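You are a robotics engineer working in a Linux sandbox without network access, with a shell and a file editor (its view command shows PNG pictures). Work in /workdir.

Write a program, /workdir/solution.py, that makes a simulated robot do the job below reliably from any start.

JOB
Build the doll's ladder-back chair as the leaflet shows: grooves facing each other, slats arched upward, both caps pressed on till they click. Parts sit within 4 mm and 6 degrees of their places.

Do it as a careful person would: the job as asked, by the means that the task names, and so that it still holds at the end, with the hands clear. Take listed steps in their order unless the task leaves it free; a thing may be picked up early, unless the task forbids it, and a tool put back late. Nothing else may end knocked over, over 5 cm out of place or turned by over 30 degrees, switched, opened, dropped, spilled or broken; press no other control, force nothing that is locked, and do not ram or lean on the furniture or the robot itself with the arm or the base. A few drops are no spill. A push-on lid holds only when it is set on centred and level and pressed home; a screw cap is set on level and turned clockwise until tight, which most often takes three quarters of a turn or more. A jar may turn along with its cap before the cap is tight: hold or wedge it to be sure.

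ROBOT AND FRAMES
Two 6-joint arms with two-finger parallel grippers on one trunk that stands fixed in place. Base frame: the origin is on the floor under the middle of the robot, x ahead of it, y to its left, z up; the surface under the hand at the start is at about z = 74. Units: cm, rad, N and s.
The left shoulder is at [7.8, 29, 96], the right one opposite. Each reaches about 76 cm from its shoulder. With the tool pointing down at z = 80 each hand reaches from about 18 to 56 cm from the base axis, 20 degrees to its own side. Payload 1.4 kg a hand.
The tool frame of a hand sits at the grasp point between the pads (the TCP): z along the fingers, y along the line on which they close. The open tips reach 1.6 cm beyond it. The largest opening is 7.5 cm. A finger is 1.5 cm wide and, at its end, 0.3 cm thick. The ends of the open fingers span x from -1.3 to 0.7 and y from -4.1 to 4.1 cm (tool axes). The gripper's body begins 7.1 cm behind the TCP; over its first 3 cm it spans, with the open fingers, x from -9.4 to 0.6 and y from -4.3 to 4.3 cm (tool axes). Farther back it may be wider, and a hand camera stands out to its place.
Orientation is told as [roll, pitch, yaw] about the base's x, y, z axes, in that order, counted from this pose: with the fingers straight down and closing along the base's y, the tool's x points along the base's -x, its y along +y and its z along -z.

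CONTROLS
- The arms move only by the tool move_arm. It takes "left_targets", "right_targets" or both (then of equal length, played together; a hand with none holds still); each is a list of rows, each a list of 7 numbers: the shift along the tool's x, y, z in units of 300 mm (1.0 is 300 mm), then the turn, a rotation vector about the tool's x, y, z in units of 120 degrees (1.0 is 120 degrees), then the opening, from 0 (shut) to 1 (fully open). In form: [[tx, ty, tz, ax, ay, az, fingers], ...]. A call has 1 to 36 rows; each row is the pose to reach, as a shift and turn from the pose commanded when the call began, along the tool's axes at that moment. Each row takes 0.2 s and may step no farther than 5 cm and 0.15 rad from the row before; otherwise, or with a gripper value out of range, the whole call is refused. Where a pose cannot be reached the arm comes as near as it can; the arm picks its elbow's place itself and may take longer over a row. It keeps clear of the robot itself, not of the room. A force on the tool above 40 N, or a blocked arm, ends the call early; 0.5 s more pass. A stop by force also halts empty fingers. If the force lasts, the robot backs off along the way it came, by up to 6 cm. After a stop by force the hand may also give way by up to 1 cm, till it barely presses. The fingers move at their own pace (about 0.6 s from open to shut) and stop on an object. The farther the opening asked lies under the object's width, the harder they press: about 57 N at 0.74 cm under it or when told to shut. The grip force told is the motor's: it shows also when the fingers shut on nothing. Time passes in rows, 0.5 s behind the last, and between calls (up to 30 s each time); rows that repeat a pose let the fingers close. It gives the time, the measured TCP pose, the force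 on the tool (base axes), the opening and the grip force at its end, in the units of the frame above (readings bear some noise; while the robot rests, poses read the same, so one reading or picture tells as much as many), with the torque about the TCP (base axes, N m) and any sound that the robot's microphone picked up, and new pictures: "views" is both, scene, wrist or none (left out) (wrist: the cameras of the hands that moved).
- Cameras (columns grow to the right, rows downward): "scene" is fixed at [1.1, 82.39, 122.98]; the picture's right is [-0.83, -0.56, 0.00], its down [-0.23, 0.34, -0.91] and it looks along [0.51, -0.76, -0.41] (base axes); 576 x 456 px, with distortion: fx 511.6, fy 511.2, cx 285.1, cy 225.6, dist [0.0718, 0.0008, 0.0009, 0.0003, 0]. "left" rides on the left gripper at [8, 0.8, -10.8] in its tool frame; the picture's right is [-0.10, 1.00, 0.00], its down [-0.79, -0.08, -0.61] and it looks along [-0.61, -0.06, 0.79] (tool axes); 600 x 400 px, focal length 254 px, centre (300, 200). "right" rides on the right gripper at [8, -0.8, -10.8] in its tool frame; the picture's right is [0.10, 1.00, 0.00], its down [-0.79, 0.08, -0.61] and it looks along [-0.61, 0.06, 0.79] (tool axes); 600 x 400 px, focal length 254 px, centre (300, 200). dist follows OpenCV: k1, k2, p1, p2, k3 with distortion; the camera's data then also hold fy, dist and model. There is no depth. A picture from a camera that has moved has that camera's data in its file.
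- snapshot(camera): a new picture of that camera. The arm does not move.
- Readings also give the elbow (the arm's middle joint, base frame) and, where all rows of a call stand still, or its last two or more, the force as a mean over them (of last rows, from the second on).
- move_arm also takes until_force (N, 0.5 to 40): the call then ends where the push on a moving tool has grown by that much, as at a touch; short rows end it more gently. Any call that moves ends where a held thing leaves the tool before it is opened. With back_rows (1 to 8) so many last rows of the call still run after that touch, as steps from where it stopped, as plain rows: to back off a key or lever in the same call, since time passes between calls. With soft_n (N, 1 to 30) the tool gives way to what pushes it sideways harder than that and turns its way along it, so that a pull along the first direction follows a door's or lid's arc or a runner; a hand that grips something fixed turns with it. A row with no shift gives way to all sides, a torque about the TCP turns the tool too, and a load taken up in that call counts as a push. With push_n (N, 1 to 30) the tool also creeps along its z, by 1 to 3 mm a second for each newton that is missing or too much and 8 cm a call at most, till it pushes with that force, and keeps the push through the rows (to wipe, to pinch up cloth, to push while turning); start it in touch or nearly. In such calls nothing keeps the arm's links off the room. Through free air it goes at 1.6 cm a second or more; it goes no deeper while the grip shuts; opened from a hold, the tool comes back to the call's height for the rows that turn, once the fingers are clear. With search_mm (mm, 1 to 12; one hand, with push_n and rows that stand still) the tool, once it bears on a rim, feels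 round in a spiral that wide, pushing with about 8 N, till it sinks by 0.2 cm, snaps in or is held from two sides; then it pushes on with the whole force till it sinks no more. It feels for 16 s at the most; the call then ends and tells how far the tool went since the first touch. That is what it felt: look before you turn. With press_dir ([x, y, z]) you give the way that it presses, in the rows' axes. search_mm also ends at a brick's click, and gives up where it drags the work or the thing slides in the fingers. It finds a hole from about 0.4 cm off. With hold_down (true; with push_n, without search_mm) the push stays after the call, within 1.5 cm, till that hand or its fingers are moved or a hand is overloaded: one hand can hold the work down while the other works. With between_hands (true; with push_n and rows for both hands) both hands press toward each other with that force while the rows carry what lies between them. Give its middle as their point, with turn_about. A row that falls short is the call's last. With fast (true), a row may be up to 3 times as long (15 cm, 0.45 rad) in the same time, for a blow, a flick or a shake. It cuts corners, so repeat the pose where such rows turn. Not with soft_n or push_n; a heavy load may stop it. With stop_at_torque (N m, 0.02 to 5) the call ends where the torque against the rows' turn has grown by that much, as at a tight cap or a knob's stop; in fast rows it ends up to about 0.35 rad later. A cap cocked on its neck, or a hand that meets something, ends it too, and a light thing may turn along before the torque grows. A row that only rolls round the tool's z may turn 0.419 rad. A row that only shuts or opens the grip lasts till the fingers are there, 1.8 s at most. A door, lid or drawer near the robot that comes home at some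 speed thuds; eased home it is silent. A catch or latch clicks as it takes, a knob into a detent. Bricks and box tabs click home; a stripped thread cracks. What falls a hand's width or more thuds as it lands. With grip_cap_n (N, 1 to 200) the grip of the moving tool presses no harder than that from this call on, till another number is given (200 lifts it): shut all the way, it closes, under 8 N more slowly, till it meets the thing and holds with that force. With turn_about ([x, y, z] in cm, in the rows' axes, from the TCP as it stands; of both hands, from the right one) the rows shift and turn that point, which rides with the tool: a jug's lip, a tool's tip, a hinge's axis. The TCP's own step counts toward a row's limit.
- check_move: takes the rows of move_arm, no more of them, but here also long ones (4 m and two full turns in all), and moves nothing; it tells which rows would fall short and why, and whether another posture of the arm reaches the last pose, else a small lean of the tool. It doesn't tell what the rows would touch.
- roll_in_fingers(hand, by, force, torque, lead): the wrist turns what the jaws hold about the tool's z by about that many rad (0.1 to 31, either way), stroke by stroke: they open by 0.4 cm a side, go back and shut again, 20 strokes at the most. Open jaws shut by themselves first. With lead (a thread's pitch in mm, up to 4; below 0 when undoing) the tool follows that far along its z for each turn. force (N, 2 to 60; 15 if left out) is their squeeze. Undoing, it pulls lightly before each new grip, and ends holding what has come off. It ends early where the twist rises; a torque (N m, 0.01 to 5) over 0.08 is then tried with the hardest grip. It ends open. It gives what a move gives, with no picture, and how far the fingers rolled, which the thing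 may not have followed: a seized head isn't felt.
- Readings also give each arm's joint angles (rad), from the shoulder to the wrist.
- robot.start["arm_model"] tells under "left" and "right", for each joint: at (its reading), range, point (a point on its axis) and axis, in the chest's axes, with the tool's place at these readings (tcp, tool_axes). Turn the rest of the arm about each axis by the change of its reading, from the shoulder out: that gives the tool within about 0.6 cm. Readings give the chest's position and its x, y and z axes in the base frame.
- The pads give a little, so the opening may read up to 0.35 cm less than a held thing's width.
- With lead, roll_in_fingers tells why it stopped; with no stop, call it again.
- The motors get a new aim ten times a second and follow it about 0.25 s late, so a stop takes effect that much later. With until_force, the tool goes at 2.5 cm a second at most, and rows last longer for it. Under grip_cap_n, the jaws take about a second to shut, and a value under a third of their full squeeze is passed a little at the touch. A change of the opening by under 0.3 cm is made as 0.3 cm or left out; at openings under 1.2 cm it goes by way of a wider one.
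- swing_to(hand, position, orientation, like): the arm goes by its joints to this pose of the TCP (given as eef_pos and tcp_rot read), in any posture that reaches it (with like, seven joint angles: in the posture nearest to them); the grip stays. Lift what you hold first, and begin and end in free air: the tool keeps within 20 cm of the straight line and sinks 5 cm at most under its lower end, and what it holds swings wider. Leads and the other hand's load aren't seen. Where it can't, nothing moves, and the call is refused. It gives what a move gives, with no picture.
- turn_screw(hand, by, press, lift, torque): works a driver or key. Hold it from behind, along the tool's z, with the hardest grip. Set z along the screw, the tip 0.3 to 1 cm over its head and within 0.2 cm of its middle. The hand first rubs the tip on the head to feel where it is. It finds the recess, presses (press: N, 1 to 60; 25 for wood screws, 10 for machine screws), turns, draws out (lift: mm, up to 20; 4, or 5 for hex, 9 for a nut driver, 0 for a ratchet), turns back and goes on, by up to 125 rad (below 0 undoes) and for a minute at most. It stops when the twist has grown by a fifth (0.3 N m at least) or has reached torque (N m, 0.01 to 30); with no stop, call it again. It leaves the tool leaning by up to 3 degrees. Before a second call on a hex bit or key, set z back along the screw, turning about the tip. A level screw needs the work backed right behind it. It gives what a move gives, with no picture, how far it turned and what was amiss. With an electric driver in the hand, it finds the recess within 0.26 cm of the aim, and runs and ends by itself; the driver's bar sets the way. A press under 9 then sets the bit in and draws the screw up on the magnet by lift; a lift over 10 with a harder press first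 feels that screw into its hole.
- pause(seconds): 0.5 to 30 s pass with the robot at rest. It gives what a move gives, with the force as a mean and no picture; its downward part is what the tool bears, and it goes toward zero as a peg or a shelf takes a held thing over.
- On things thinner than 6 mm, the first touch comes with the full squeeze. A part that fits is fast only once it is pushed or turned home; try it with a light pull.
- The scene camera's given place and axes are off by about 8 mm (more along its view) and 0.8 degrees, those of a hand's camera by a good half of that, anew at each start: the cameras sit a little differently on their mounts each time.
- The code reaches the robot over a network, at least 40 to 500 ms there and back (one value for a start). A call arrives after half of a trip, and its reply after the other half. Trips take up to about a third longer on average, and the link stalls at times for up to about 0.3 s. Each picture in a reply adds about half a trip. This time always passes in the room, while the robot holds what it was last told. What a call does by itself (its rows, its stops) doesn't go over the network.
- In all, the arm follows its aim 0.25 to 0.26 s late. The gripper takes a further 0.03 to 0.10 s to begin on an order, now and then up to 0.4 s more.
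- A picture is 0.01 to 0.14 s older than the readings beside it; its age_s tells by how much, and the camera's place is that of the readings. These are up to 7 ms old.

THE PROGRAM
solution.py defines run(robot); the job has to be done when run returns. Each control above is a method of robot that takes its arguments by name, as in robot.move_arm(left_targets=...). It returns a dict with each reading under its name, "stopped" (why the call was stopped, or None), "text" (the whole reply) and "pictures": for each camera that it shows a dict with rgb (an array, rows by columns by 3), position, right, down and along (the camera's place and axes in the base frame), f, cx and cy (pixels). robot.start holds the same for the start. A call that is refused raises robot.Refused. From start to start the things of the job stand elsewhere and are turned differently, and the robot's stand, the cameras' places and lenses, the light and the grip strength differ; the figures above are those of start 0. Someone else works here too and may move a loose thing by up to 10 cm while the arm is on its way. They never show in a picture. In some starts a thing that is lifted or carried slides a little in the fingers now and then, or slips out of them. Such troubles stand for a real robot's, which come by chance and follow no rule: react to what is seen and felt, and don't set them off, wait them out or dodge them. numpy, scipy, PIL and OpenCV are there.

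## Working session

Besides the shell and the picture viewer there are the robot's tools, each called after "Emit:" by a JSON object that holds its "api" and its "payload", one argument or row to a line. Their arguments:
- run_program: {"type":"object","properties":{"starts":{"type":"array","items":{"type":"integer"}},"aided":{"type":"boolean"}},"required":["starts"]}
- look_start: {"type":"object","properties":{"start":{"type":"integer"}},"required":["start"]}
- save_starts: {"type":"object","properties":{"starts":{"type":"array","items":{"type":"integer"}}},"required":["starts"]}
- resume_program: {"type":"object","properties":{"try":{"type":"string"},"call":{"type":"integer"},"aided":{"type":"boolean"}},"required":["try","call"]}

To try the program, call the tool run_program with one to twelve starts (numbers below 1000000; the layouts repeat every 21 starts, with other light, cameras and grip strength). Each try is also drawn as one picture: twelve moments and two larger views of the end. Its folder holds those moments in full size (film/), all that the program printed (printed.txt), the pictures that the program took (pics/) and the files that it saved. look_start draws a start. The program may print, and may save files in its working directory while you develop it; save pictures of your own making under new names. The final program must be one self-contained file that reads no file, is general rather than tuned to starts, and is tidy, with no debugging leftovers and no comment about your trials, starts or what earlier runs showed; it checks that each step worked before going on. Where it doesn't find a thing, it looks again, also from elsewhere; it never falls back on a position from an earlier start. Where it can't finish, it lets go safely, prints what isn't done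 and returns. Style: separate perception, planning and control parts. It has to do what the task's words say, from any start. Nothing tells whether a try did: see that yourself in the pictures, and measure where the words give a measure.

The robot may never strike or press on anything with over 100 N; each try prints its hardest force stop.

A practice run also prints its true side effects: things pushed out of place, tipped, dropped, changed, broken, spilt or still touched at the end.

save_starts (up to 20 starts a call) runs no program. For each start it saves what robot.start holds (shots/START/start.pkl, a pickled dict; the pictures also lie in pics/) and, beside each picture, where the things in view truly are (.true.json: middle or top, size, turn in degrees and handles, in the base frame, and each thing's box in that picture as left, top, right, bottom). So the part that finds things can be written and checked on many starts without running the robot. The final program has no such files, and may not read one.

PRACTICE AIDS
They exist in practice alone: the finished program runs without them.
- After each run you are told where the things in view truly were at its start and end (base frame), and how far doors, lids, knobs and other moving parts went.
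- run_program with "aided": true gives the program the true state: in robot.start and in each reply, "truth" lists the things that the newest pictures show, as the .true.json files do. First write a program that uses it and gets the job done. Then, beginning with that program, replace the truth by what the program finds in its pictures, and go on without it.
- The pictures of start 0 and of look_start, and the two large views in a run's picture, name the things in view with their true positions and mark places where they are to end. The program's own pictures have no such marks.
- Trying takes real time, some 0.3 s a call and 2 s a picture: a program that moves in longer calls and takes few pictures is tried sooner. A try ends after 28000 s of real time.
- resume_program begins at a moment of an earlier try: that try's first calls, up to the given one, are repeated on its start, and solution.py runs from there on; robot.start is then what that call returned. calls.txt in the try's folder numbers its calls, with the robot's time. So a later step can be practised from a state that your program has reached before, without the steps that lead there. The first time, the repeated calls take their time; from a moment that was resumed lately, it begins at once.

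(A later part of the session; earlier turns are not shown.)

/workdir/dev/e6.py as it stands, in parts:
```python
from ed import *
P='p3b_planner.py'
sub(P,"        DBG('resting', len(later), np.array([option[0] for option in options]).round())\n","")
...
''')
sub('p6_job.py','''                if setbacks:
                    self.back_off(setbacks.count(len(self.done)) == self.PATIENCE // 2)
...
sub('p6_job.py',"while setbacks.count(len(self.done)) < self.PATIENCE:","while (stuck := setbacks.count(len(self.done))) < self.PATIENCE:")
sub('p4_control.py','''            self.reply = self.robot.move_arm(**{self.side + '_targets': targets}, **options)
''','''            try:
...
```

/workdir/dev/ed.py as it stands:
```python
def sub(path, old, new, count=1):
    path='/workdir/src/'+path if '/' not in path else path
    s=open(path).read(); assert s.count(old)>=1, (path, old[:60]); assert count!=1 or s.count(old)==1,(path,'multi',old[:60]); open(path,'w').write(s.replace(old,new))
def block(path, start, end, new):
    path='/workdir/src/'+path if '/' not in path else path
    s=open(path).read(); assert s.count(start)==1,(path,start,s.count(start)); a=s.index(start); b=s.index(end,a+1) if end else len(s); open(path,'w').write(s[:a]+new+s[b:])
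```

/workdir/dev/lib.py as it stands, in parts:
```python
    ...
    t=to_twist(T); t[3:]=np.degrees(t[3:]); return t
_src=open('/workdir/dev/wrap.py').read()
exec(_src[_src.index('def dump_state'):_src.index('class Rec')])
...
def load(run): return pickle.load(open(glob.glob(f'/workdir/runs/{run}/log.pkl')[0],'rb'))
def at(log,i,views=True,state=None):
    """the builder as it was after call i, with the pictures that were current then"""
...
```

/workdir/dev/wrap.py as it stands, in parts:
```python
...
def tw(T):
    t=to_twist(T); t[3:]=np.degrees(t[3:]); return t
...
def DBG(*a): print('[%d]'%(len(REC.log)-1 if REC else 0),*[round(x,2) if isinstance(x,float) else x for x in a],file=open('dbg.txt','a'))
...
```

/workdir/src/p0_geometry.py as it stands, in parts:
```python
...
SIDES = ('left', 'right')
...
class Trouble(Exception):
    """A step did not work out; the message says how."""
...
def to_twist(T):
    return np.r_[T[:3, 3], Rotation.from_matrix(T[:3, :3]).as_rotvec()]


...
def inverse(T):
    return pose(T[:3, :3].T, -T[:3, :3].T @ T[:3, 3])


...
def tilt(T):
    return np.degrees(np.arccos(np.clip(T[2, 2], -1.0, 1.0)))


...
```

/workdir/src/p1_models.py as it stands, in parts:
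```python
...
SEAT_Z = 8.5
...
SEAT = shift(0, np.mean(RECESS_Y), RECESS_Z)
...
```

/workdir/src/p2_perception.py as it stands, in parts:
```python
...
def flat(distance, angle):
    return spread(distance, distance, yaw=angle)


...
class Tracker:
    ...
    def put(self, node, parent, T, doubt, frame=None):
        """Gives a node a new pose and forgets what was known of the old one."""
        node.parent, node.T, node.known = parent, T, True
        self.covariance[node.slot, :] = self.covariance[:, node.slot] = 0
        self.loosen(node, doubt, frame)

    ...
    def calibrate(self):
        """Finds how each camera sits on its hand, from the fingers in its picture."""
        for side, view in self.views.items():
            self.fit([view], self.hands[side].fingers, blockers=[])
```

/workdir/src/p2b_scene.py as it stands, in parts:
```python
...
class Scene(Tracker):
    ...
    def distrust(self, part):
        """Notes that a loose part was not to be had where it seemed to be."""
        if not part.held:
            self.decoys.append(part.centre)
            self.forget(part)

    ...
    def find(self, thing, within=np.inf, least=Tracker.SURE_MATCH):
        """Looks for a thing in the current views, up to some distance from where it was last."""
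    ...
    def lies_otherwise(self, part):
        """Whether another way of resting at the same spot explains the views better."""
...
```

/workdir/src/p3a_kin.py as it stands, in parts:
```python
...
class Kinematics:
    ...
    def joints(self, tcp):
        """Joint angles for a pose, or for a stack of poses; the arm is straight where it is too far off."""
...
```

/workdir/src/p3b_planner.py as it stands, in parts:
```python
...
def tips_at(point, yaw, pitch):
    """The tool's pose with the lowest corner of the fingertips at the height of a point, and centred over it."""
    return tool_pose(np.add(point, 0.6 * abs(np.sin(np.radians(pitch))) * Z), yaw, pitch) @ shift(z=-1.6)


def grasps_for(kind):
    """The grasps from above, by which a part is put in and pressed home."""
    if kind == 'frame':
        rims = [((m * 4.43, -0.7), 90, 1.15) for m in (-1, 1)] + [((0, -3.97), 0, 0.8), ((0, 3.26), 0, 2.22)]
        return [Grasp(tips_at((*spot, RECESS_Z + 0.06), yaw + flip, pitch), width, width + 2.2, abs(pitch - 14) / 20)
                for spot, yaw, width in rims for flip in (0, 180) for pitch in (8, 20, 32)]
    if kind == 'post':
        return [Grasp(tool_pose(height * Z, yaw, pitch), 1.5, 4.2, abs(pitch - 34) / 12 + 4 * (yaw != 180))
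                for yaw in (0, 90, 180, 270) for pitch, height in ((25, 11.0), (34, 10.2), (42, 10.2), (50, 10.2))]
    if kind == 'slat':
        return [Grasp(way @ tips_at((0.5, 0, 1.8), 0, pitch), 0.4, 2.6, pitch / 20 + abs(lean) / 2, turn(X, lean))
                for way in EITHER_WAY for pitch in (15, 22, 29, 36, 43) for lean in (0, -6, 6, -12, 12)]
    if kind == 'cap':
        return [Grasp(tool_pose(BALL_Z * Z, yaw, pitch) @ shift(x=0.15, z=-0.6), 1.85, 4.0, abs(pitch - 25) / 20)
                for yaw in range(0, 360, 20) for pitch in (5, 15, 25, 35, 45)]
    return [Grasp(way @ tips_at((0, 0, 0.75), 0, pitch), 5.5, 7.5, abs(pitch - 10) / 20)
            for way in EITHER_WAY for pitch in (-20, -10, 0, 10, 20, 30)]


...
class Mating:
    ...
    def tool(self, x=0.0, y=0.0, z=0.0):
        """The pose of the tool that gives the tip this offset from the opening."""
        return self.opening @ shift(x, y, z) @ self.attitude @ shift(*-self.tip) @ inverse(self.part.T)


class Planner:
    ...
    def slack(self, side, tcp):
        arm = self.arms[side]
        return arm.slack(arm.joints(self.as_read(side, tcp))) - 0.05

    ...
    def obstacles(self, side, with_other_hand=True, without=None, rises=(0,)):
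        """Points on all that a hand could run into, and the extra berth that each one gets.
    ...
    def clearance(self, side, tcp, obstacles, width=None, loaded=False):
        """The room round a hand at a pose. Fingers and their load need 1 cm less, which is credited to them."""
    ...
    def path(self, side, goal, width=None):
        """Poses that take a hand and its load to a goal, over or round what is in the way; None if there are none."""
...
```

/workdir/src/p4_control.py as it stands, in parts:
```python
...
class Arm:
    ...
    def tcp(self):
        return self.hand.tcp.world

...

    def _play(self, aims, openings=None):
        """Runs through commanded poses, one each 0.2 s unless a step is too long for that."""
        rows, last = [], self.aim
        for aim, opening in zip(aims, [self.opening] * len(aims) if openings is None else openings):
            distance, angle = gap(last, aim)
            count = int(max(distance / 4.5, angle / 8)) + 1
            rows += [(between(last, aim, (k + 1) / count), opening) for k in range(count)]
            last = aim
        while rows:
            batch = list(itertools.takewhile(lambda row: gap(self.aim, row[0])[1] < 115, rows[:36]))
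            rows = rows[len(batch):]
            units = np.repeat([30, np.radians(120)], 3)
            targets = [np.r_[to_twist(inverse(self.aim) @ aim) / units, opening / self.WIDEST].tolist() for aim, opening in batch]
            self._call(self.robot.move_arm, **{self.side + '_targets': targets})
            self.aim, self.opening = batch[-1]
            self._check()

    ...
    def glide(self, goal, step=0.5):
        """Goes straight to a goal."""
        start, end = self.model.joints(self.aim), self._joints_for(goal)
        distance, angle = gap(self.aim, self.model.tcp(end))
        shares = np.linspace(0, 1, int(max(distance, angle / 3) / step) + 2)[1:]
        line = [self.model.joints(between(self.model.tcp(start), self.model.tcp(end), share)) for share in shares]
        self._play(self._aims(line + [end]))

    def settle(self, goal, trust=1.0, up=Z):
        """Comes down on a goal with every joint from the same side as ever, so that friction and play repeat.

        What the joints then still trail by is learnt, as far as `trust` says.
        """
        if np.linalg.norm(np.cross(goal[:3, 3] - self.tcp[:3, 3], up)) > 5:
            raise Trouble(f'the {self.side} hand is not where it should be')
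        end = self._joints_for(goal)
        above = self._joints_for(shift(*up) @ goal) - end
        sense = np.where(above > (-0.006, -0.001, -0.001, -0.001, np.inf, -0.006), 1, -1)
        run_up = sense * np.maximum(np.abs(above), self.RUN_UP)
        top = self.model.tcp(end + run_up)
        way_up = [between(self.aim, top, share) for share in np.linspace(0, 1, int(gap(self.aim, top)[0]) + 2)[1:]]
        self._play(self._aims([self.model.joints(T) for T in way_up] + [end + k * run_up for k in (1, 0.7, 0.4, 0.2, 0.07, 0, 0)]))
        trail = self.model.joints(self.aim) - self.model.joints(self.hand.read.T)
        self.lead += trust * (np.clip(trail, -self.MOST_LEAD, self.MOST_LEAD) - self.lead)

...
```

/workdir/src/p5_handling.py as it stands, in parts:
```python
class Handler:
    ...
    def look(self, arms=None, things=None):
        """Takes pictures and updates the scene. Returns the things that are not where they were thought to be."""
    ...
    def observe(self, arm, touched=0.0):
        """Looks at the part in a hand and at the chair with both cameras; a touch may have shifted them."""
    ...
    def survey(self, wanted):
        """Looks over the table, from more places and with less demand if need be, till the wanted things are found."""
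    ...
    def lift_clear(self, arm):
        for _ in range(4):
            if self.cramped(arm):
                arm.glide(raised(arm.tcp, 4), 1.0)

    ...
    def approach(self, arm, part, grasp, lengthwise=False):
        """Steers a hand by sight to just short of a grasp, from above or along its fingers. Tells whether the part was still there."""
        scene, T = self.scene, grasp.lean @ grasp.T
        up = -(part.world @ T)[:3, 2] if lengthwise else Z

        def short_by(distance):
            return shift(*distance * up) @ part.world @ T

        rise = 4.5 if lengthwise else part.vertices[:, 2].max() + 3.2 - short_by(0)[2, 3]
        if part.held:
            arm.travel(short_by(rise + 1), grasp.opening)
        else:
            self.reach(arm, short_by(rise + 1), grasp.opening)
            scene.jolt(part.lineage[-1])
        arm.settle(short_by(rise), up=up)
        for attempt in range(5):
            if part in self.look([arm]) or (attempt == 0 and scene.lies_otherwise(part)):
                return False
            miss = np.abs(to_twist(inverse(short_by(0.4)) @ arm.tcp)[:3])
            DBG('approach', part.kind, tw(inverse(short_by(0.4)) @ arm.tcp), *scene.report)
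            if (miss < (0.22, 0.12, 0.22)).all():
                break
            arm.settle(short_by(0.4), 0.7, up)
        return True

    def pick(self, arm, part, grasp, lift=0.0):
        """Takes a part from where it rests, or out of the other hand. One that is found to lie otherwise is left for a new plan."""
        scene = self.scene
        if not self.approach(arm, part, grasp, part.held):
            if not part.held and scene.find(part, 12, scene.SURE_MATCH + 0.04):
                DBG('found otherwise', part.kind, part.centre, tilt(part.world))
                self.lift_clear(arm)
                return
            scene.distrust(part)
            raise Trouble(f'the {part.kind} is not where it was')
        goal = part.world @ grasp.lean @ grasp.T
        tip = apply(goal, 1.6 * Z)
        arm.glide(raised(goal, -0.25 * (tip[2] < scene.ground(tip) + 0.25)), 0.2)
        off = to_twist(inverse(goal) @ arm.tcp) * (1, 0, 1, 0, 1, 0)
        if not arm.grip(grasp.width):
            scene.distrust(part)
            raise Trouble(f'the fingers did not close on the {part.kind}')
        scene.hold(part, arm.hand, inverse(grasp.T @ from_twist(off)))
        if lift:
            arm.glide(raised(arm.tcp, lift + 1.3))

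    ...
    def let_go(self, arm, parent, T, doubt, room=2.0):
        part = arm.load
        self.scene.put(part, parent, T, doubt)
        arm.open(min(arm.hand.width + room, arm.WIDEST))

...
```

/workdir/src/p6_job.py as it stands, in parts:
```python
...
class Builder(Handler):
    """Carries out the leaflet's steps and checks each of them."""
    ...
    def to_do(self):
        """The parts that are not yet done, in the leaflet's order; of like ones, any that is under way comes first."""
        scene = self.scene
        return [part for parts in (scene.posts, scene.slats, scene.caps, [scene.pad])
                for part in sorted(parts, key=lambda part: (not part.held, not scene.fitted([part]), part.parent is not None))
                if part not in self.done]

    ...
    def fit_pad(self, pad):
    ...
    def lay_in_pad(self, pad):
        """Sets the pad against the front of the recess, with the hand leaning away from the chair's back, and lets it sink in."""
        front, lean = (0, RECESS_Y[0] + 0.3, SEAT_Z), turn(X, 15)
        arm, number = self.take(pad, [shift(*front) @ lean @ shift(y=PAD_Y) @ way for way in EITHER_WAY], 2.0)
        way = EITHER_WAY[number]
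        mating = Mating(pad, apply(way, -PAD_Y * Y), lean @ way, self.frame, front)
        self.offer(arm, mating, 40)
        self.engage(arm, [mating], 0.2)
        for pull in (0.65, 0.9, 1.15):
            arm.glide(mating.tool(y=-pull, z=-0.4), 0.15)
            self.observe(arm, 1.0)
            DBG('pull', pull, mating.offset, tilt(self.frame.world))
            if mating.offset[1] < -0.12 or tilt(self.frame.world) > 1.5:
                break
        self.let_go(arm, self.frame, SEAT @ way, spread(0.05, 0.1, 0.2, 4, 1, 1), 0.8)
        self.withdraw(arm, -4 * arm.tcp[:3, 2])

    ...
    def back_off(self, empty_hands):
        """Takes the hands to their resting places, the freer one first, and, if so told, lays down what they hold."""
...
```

```bash
cd /workdir/dev; export OMP_NUM_THREADS=1 OPENBLAS_NUM_THREADS=1; cat > /tmp/e3.py <<'E'
import sys; sys.path.insert(0,'/workdir/dev')
from ed import *
sub('p3b_planner.py','tips_at((0, 0, 0.75), 0, pitch), 5.5','tips_at((0, 0, 1.05), 0, pitch), 5.5')
sub('p6_job.py','RECESS_Y[0] + 0.3, SEAT_Z','RECESS_Y[0] + 0.2, SEAT_Z')
block('p6_job.py','        for pull in (0.65','        self.let_go(arm, self.frame, SEAT','''        arm.glide(mating.tool(y=-0.75, z=-0.35), 0.15)
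        self.observe(arm, 1.0); DBG('pull', mating.offset, tilt(self.frame.world))  #DEV
''')
sub('p5_handling.py','''from above or along its fingers. Tells whether the part was still there."""''','''from above or along its fingers.

        Tells whether it got there; it doesn't where the part is found to lie so that a new plan is needed.
        """''')
block('p5_handling.py','        for attempt in range(5):\n            if part in self.look([arm]) or','        goal = part.world @ grasp.lean @ grasp.T','''        for attempt in range(5):
            if part in self.look([arm]) or (attempt == 0 and scene.lies_otherwise(part)):
                if part.held or not scene.find(part, 12, scene.SURE_MATCH + 0.04):
                    scene.distrust(part)
                    raise Trouble(f'the {part.kind} is not where it was')
                DBG('found otherwise', part.kind, part.centre, tilt(part.world))
                return False
            miss = np.abs(to_twist(inverse(short_by(0.4)) @ arm.tcp)[:3])
            DBG('approach', part.kind, tw(inverse(short_by(0.4)) @ arm.tcp), *scene.report)
            if self.planner.slack(arm.side, short_by(0)) < -0.05 or (arm.aside(short_by(0), up) > 2.5 and not lengthwise):
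                DBG('replan', float(self.planner.slack(arm.side, short_by(0))), float(arm.aside(short_by(0), up)))
                return False
            if (miss < (0.22, 0.12, 0.22)).all():
                break
            arm.settle(short_by(0.4), 0.7, up)
        return miss.max() < 0.9

    def pick(self, arm, part, grasp, lift=0.0):
        """Takes a part from where it rests, or out of the other hand. It is left there if a new plan is needed."""
        scene = self.scene
        if not self.approach(arm, part, grasp, part.held):
            if part.held:
                raise Trouble(f'the {arm.side} hand does not get at the {part.kind}')
            self.lift_clear(arm)
            return
''')
sub('p4_control.py','''        if np.linalg.norm(np.cross(goal[:3, 3] - self.tcp[:3, 3], up)) > 5:''','''        if self.aside(goal, up) > 5:''')
sub('p4_control.py','''    def _play(self''','''    def aside(self, goal, up):
        """How far the tool is from the line on which it is to come down on a goal."""
        return np.linalg.norm(np.cross(goal[:3, 3] - self.tcp[:3, 3], up))

    def _play(self''')
E
python /tmp/e3.py; cat > x_pad.py <<'E'
def main(robot):
    b=Builder(robot); sc=b.scene; sc.calibrate(); b.survey(sc.boards+[b.frame]+b.to_do()); pad=sc.pad
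    for trial in range(3):
        b.fit_pad(pad)
        sc.put(pad,None,pad.world,flat(.05,.5))
    b.back_off(False)
E
./build.sh dev dev/x_pad.py
```

```text
2406 solution.py
```

Emit:
{"api": "run_program", "payload": {
  "starts": [33,37,38,43,44,34],
  "aided": true
}}

```text
start 33: the program ran to its end; ended at 390 s after 156 calls; force stops 0; side effects: none; picture: runs/020_start33/film.png
truly, at the start (base frame, cm): doll chair frame middle [55.2, -1.4, 78.2], turned 25.0 degrees; grooved post middle [52.5, 26.4, 82.6], turned -170.0 degrees; grooved post middle [53.8, -26.0, 82.6], turned 166.0 degrees; arched slat middle [37.8, 35.0, 76.6], turned -80.0 degrees; arched slat middle [44.7, 36.2, 76.6], turned -80.0 degrees; arched slat middle [51.5, 37.4, 76.6], turned -80.0 degrees; seat pad middle [45.9, -32.4, 75.7], turned -2.0 degrees; post cap middle [47.9, 23.4, 76.0], turned -14.0 degrees; post cap middle [49.0, -13.1, 75.2], turned -82.0 degrees; parts board middle [45.5, 31.3, 75.3], turned -80.0 degrees; parts board middle [46.6, -30.5, 75.3], turned -104.0 degrees
truly, at the end (base frame, cm): doll chair frame middle [37.1, 0.1, 78.2], turned -71.0 degrees; grooved post middle [52.5, 26.4, 82.6], turned -170.0 degrees; grooved post middle [53.8, -26.0, 82.6], turned 166.0 degrees; arched slat middle [37.8, 35.0, 76.6], turned -80.0 degrees; arched slat middle [44.7, 36.2, 76.6], turned -80.0 degrees; arched slat middle [51.5, 37.4, 76.6], turned -80.0 degrees; seat pad middle [36.4, -0.1, 82.8], turned 109.0 degrees; post cap middle [47.9, 23.4, 76.0], turned -14.0 degrees; post cap middle [49.0, -13.1, 75.2], turned -82.0 degrees; parts board middle [45.5, 31.3, 75.3], turned -80.0 degrees; parts board middle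 [46.6, -30.5, 75.3], turned -104.0 degrees
calls 157 pics 64 wall 619 cpu 149

start 37: the program ran to its end; ended at 143 s after 55 calls; force stops 0; side effects: none; picture: runs/020_start37/film.png
truly, at the start (base frame, cm): doll chair frame middle [54.3, 7.6, 78.2], turned -61.0 degrees; grooved post middle [49.0, 36.0, 82.6], turned -175.0 degrees; grooved post middle [51.9, -10.2, 82.6], turned -165.0 degrees; arched slat middle [35.0, 45.8, 76.6], turned -85.0 degrees; arched slat middle [42.0, 46.5, 76.6], turned -85.0 degrees; arched slat middle [49.0, 47.1, 76.6], turned -85.0 degrees; seat pad middle [46.3, -25.7, 75.7], turned -65.0 degrees; post cap middle [52.9, 48.7, 76.0], turned -115.0 degrees; post cap middle [46.2, -8.2, 76.0], turned -152.0 degrees; parts board middle [42.5, 41.5, 75.3], turned -85.0 degrees; parts board middle [47.6, -17.5, 75.3], turned -75.0 degrees
truly, at the end (base frame, cm): doll chair frame middle [36.8, 0.6, 78.2], turned -73.0 degrees; grooved post middle [49.0, 36.0, 82.6], turned -175.0 degrees; grooved post middle [51.9, -10.2, 82.6], turned -165.0 degrees; arched slat middle [35.0, 45.8, 76.6], turned -85.0 degrees; arched slat middle [42.0, 46.5, 76.6], turned -85.0 degrees; arched slat middle [49.0, 47.1, 76.6], turned -85.0 degrees; seat pad middle [36.1, 0.4, 82.8], turned 107.0 degrees; post cap middle [52.9, 48.7, 76.0], turned -115.0 degrees; post cap middle [46.2, -8.2, 76.0], turned -152.0 degrees; parts board middle [47.6, -17.5, 75.3], turned -75.0 degrees; parts board middle [42.5, 41.5, 75.3], turned -85.0 degrees; leaflet middle [74.8, 12.0, 87.3], turned -88.0 degrees
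^^^^^^^^^^^^^^^^^^^^^^^^^^^^^^^^^^^^^^^^^^^^^^^
  File "solution.py", line 1694, in travel
    raise Trouble(f'the {self.side} hand has no free way')
<run_path>.Trouble: the left hand has no free way

calls 56 pics 22 wall 269 cpu 59

start 38: the program ran to its end; ended at 137 s after 52 calls; force stops 0; side effects: none; picture: runs/020_start38/film.png
truly, at the start (base frame, cm): doll chair frame middle [53.8, 1.7, 78.2], turned -146.0 degrees; grooved post middle [53.3, 33.2, 82.6], turned -164.0 degrees; grooved post middle [52.1, -19.4, 82.6], turned -171.0 degrees; arched slat middle [37.8, 40.1, 76.6], turned -74.0 degrees; arched slat middle [44.5, 42.1, 76.6], turned -74.0 degrees; arched slat middle [51.2, 44.0, 76.6], turned -74.0 degrees; seat pad middle [46.3, -31.1, 75.7], turned -175.0 degrees; post cap middle [50.1, 36.3, 76.0], turned 42.0 degrees; post cap middle [51.3, -9.5, 75.2], turned -37.0 degrees; parts board middle [45.9, 37.3, 75.3], turned -74.0 degrees; parts board middle [47.1, -26.3, 75.3], turned -81.0 degrees
truly, at the end (base frame, cm): doll chair frame middle [36.5, 0.7, 78.2], turned -72.0 degrees; grooved post middle [53.3, 33.2, 82.6], turned -164.0 degrees; grooved post middle [52.1, -19.4, 82.6], turned -171.0 degrees; arched slat middle [37.8, 40.1, 76.6], turned -74.0 degrees; arched slat middle [44.5, 42.1, 76.6], turned -74.0 degrees; arched slat middle [51.2, 44.0, 76.6], turned -74.0 degrees; seat pad middle [35.8, 0.4, 82.8], turned -71.0 degrees; post cap middle [50.1, 36.3, 76.0], turned 42.0 degrees; post cap middle [51.3, -9.5, 75.2], turned -37.0 degrees; parts board middle [47.1, -26.3, 75.3], turned -81.0 degrees; parts board middle [45.9, 37.3, 75.3], turned -74.0 degrees; leaflet middle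 [74.3, 9.5, 87.3], turned -91.0 degrees
^^^^^^^^^^^^^^^^^^^^^^^^^^^^^^^^^^^^^^^^^^^^^^^
  File "solution.py", line 1694, in travel
    raise Trouble(f'the {self.side} hand has no free way')
<run_path>.Trouble: the left hand has no free way

calls 53 pics 21 wall 255 cpu 56

start 43: the program ran to its end; ended at 240 s after 91 calls; force stops 0; side effects: none; picture: runs/020_start43/film.png
truly, at the start (base frame, cm): doll chair frame middle [55.8, -8.5, 78.2], turned 169.0 degrees; grooved post middle [58.6, 20.3, 82.6], turned -168.0 degrees; grooved post middle [54.5, -28.4, 82.6], turned 173.0 degrees; arched slat middle [43.6, 28.4, 76.6], turned -78.0 degrees; arched slat middle [50.5, 29.8, 76.6], turned -78.0 degrees; arched slat middle [57.3, 31.3, 76.6], turned -78.0 degrees; seat pad middle [46.8, -33.4, 75.7], turned 7.0 degrees; post cap middle [48.8, 22.1, 76.0], turned -105.0 degrees; post cap middle [37.7, -41.0, 76.0], turned -172.0 degrees; parts board middle [47.8, -33.6, 75.3], turned -97.0 degrees; parts board middle [51.5, 24.9, 75.3], turned -78.0 degrees
truly, at the end (base frame, cm): doll chair frame middle [35.9, -0.3, 78.2], turned -74.0 degrees; grooved post middle [58.6, 20.3, 82.6], turned -168.0 degrees; grooved post middle [55.1, -29.2, 82.7], turned 172.0 degrees; arched slat middle [43.6, 28.4, 76.6], turned -78.0 degrees; arched slat middle [50.5, 29.8, 76.6], turned -78.0 degrees; arched slat middle [57.3, 31.3, 76.6], turned -78.0 degrees; seat pad middle [35.2, -0.6, 82.8], turned 106.0 degrees; post cap middle [48.8, 22.1, 76.0], turned -105.0 degrees; post cap middle [37.7, -41.1, 76.0], turned -173.0 degrees; parts board middle [51.5, 24.9, 75.3], turned -78.0 degrees; parts board middle [48.0,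 -33.8, 75.3], turned -98.0 degrees
^^^^^^^^^^^^^^^^^^^^^^^^^^^^^^^^^^^^^^^^^^^^^^^
  File "solution.py", line 1694, in travel
    raise Trouble(f'the {self.side} hand has no free way')
<run_path>.Trouble: the left hand has no free way

calls 92 pics 39 wall 404 cpu 88

start 44: the program ran to its end; ended at 333 s after 143 calls; force stops 0; side effects: none; picture: runs/020_start44/film.png
truly, at the start (base frame, cm): doll chair frame middle [54.8, -4.0, 78.2], turned -132.0 degrees; grooved post middle [55.6, 25.7, 82.6], turned -175.0 degrees; grooved post middle [57.4, -22.3, 82.6], turned 176.0 degrees; arched slat middle [41.8, 35.6, 76.6], turned -85.0 degrees; arched slat middle [48.8, 36.2, 76.6], turned -85.0 degrees; arched slat middle [55.7, 36.7, 76.6], turned -85.0 degrees; seat pad middle [53.2, -37.1, 75.7], turned 151.0 degrees; post cap middle [43.8, 42.2, 76.0], turned 157.0 degrees; post cap middle [42.7, -28.7, 76.0], turned 58.0 degrees; parts board middle [49.2, 31.2, 75.3], turned -85.0 degrees; parts board middle [51.0, -27.9, 75.3], turned -94.0 degrees
truly, at the end (base frame, cm): doll chair frame middle [36.0, -0.6, 78.2], turned -72.0 degrees; grooved post middle [55.6, 25.7, 82.6], turned -175.0 degrees; grooved post middle [57.4, -22.3, 82.6], turned 176.0 degrees; arched slat middle [41.8, 35.6, 76.6], turned -85.0 degrees; arched slat middle [48.8, 36.2, 76.6], turned -85.0 degrees; arched slat middle [55.7, 36.7, 76.6], turned -85.0 degrees; seat pad middle [35.3, -0.8, 82.8], turned -72.0 degrees; post cap middle [43.8, 42.2, 76.0], turned 157.0 degrees; post cap middle [42.7, -28.7, 76.0], turned 58.0 degrees; parts board middle [49.2, 31.2, 75.3], turned -85.0 degrees; parts board middle [51.0, -27.9,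 75.3], turned -94.0 degrees
^^^^^^^^^^^^^^^^^^^^^^^^^^^^^^^^^^^^^^^^^^^^^^^
  File "solution.py", line 1694, in travel
    raise Trouble(f'the {self.side} hand has no free way')
<run_path>.Trouble: the left hand has no free way

calls 144 pics 63 wall 526 cpu 123

start 34: the program ran to its end; ended at 455 s after 163 calls; force stops 0; side effects: none; picture: runs/020_start34/film.png
truly, at the start (base frame, cm): doll chair frame middle [53.4, 2.5, 78.2], turned 70.0 degrees; grooved post middle [52.9, 29.2, 82.6], turned -177.0 degrees; grooved post middle [51.9, -17.0, 82.6], turned -175.0 degrees; arched slat middle [39.4, 39.6, 76.6], turned -87.0 degrees; arched slat middle [46.4, 39.9, 76.6], turned -87.0 degrees; arched slat middle [53.4, 40.3, 76.6], turned -87.0 degrees; seat pad middle [43.1, -29.9, 75.7], turned 176.0 degrees; post cap middle [32.4, 31.2, 75.2], turned -69.0 degrees; post cap middle [52.6, -23.8, 76.0], turned -100.0 degrees; parts board middle [46.4, -23.5, 75.3], turned -85.0 degrees; parts board middle [46.6, 34.9, 75.3], turned -87.0 degrees
truly, at the end (base frame, cm): doll chair frame middle [37.1, -0.2, 78.2], turned -74.0 degrees; grooved post middle [52.9, 29.2, 82.6], turned -177.0 degrees; grooved post middle [51.9, -17.0, 82.6], turned -175.0 degrees; arched slat middle [39.4, 39.6, 76.6], turned -87.0 degrees; arched slat middle [46.4, 39.9, 76.6], turned -87.0 degrees; arched slat middle [53.4, 40.3, 76.6], turned -87.0 degrees; seat pad middle [36.4, -0.4, 82.8], turned -74.0 degrees; post cap middle [32.4, 31.2, 75.2], turned -69.0 degrees; post cap middle [52.6, -23.8, 76.0], turned -100.0 degrees; parts board middle [46.4, -23.5, 75.3], turned -85.0 degrees; parts board middle [46.6, 34.9, 75.3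], turned -87.0 degrees
calls 164 pics 68 wall 720 cpu 146
```

```bash
cd /workdir; for r in runs/020_start*; do echo "== $r"; grep -E "pull|sits pad|nudge|DOWN|replan|otherwise|shove|, in " $r/dbg.txt | sed -E 's/( [a-z]{2}[LR][0-9]{2})+.*$//; s/ +/ /g; s/.*line [0-9]+, in//' | cut -c1-70 | tr '\n' ';'; echo; done; cd dev; export OMP_NUM_THREADS=1; cat > /tmp/t.py <<'E'
import sys; sys.path.insert(0,'/workdir/dev')
from lib import *
for run in ('020_start37','020_start38','020_start43','020_start44'):
    log=load(run); b=at(log,len(log)-1,views=False); sc=b.scene; pl=b.planner
    for h in SIDES:
        T=sc.hands[h].tcp.world; print(run,h,T[:3,3],pl.arms[h].joints(T),round(pl.clearance(h,T,pl.obstacles(h)),2))
    print([ (i,l['stack'][-5:-2]) for i,l in list(enumerate(log))[-3:]])
log=load('020_start43'); last=None
for i,l in enumerate(log):
    for t in l['r'].get('truth',[]):
        if 'grooved' in t['name'] and t['centre'][1]<0 and t['centre']!=last: print(i,t['centre'],t['tilt']); last=t['centre']
E
python /tmp/t.py
```

```text
== runs/020_start33
[4] shove right [-0.85 -3.97 9.68] -68.39 [37. 1.];[18] shove right [-4.43 -1.25 9.72] -27.35 [37. 1.];[35] replan 0.97 3.2;[61] DOWN [-0. 0.1 -0.51] [-0.9 -0.2 1.9];[64] pull [-0. 0.09 -0.51] 0.15;[74] sits pad 0.09 0.29 False;[103] DOWN [ 0.03 0.05 -0.5 ] [-0.5 -0.8 1.3];[106] pull [ 0.04 0.03 -0.48] 0.2;[116] sits pad 0.06 0.15 False;[142] DOWN [-0.04 0.02 -0.56] [ 0.5 -0.5 2.7];[145] pull [-0.04 0.02 -0.57] 0.17;[154] sits pad 0.07 0.35 False;
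== runs/020_start34
[4] shove left [-0.22 3.26 9.68] -142.98 [37. 1.];[7] replan -0.45 1.18;[8] shove left [4.43 0.15 9.68] -128.35 [37. 1.];[23] shove left [-4.43 -0.92 9.68] -15.82 [37. 1.];[64] DOWN [ 0.03 0.05 -0.54] [0.1 0. 1.8];[67] pull [ 0.05 0.01 -0.51] 0.22;[76] sits pad 0.02 0.3 False;[104] DOWN [ 0.21 -0.11 0.06] [-0.9 0.2 6.5];[110] DOWN [ 0.04 0.06 -0.54] [-0.2 0.2 2.3];[113] pull [ 0.04 0.07 -0.51] 0.3;[122] sits pad 0.03 0.56 False;[149] DOWN [ 0.02 0.03 -0.55] [-0.4 0.5 2.3];[152] pull [ 0.03 0.03 -0.51] 0.27;[161] sits pad 0.03 0.37 False;
== runs/020_start37
[4] shove left [-4.43 -1.25 9.72] -10.32 [37. 1.];[47] DOWN [ 0.04 0.01 -0.52] [0. 0. 2.5];[50] pull [ 0.04 0.01 -0.52] 0.05; run; main; fit_pad; surround_chair; watch; travel;
== runs/020_start38
[4] shove left [ 4.43 -1.55 9.68] 74.8 [37. 1.];[44] DOWN [ 0.05 0.05 -0.46] [-0.6 0.1 0.4];[47] pull [ 0.05 0.05 -0.43] 0.1; run; main; fit_pad; surround_chair; watch; travel;
== runs/020_start43
[4] shove right [0.85 3.26 9.68] 119.97 [37. 1.];[44] DOWN [ 0.02 0.04 -0.5 ] [-1.1 -0.1 3.7];[47] pull [ 0.01 0.05 -0.47] 0.14;[56] sits pad 0.03 0.36 False;[83] DOWN [ 0.04 0.05 -0.48] [-0.4 0. 3.6];[86] pull [ 0.04 0.05 -0.49] 0.18; run; main; fit_pad; surround_chair; watch; travel;
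== runs/020_start44
[4] shove right [ 0.85 -3.97 9.68] 60.48 [37. 1.];[47] DOWN [ 0.05 0.01 -0.5 ] [-1.3 -0.3 1.4];[50] pull [ 0.07 0.02 -0.45] 0.09;[59] sits pad 0.04 0.29 False;[92] DOWN [ 0.03 0.08 -0.49] [-0.6 -0.1 2.7];[95] pull [ 0.04 0.07 -0.48] 0.13;[104] sits pad 0.02 0.46 False;[135] DOWN [ 0.08 0.01 -0.49] [-1.3 0.3 3.4];[138] pull [ 0.07 0.03 -0.47] 0.11; run; main; fit_pad; surround_chair; watch; travel;
020_start37 left [22.63 10.1  97.61] [-0.91 -0.69  2.26 -2.44  0.06  0.05] 2.26
020_start37 right [33.72  4.65 91.57] [ 0.92  0.39  1.4  -2.29 -0.11 -0.23] 3.29
[(53, ['fit_pad', 'lay_in_pad', 'withdraw']), (54, ['fit_pad', 'lay_in_pad', 'withdraw']), (55, ['face_chair', 'reach', 'follow'])]
020_start38 left [22.07  9.97 97.81] [-0.94 -0.71  2.26 -2.43  0.09  0.05] 2.53
020_start38 right [33.52  4.75 92.01] [ 0.92  0.39  1.39 -2.28 -0.1  -0.22] 3.42
[(50, ['fit_pad', 'lay_in_pad', 'withdraw']), (51, ['fit_pad', 'lay_in_pad', 'withdraw']), (52, ['face_chair', 'reach', 'follow'])]
020_start43 left [21.74 10.3  98.25] [-0.92 -0.72  2.24 -2.38  0.05  0.05] 2.37
020_start43 right [32.89  3.8  91.72] [ 0.92  0.36  1.44 -2.28 -0.12 -0.23] 4.0
[(89, ['fit_pad', 'lay_in_pad', 'withdraw']), (90, ['fit_pad', 'lay_in_pad', 'withdraw']), (91, ['face_chair', 'reach', 'follow'])]
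020_start44 left [21.96 10.   97.58] [-0.92 -0.7   2.25 -2.41  0.04  0.04] 2.3
020_start44 right [32.59  3.89 91.71] [ 0.94  0.34  1.47 -2.31 -0.14 -0.23] 3.45
[(141, ['fit_pad', 'lay_in_pad', 'withdraw']), (142, ['fit_pad', 'lay_in_pad', 'withdraw']), (143, ['face_chair', 'reach', 'follow'])]
0 [54.5, -28.4, 82.6] 0
20 [55.1, -29.2, 82.7] 5
```

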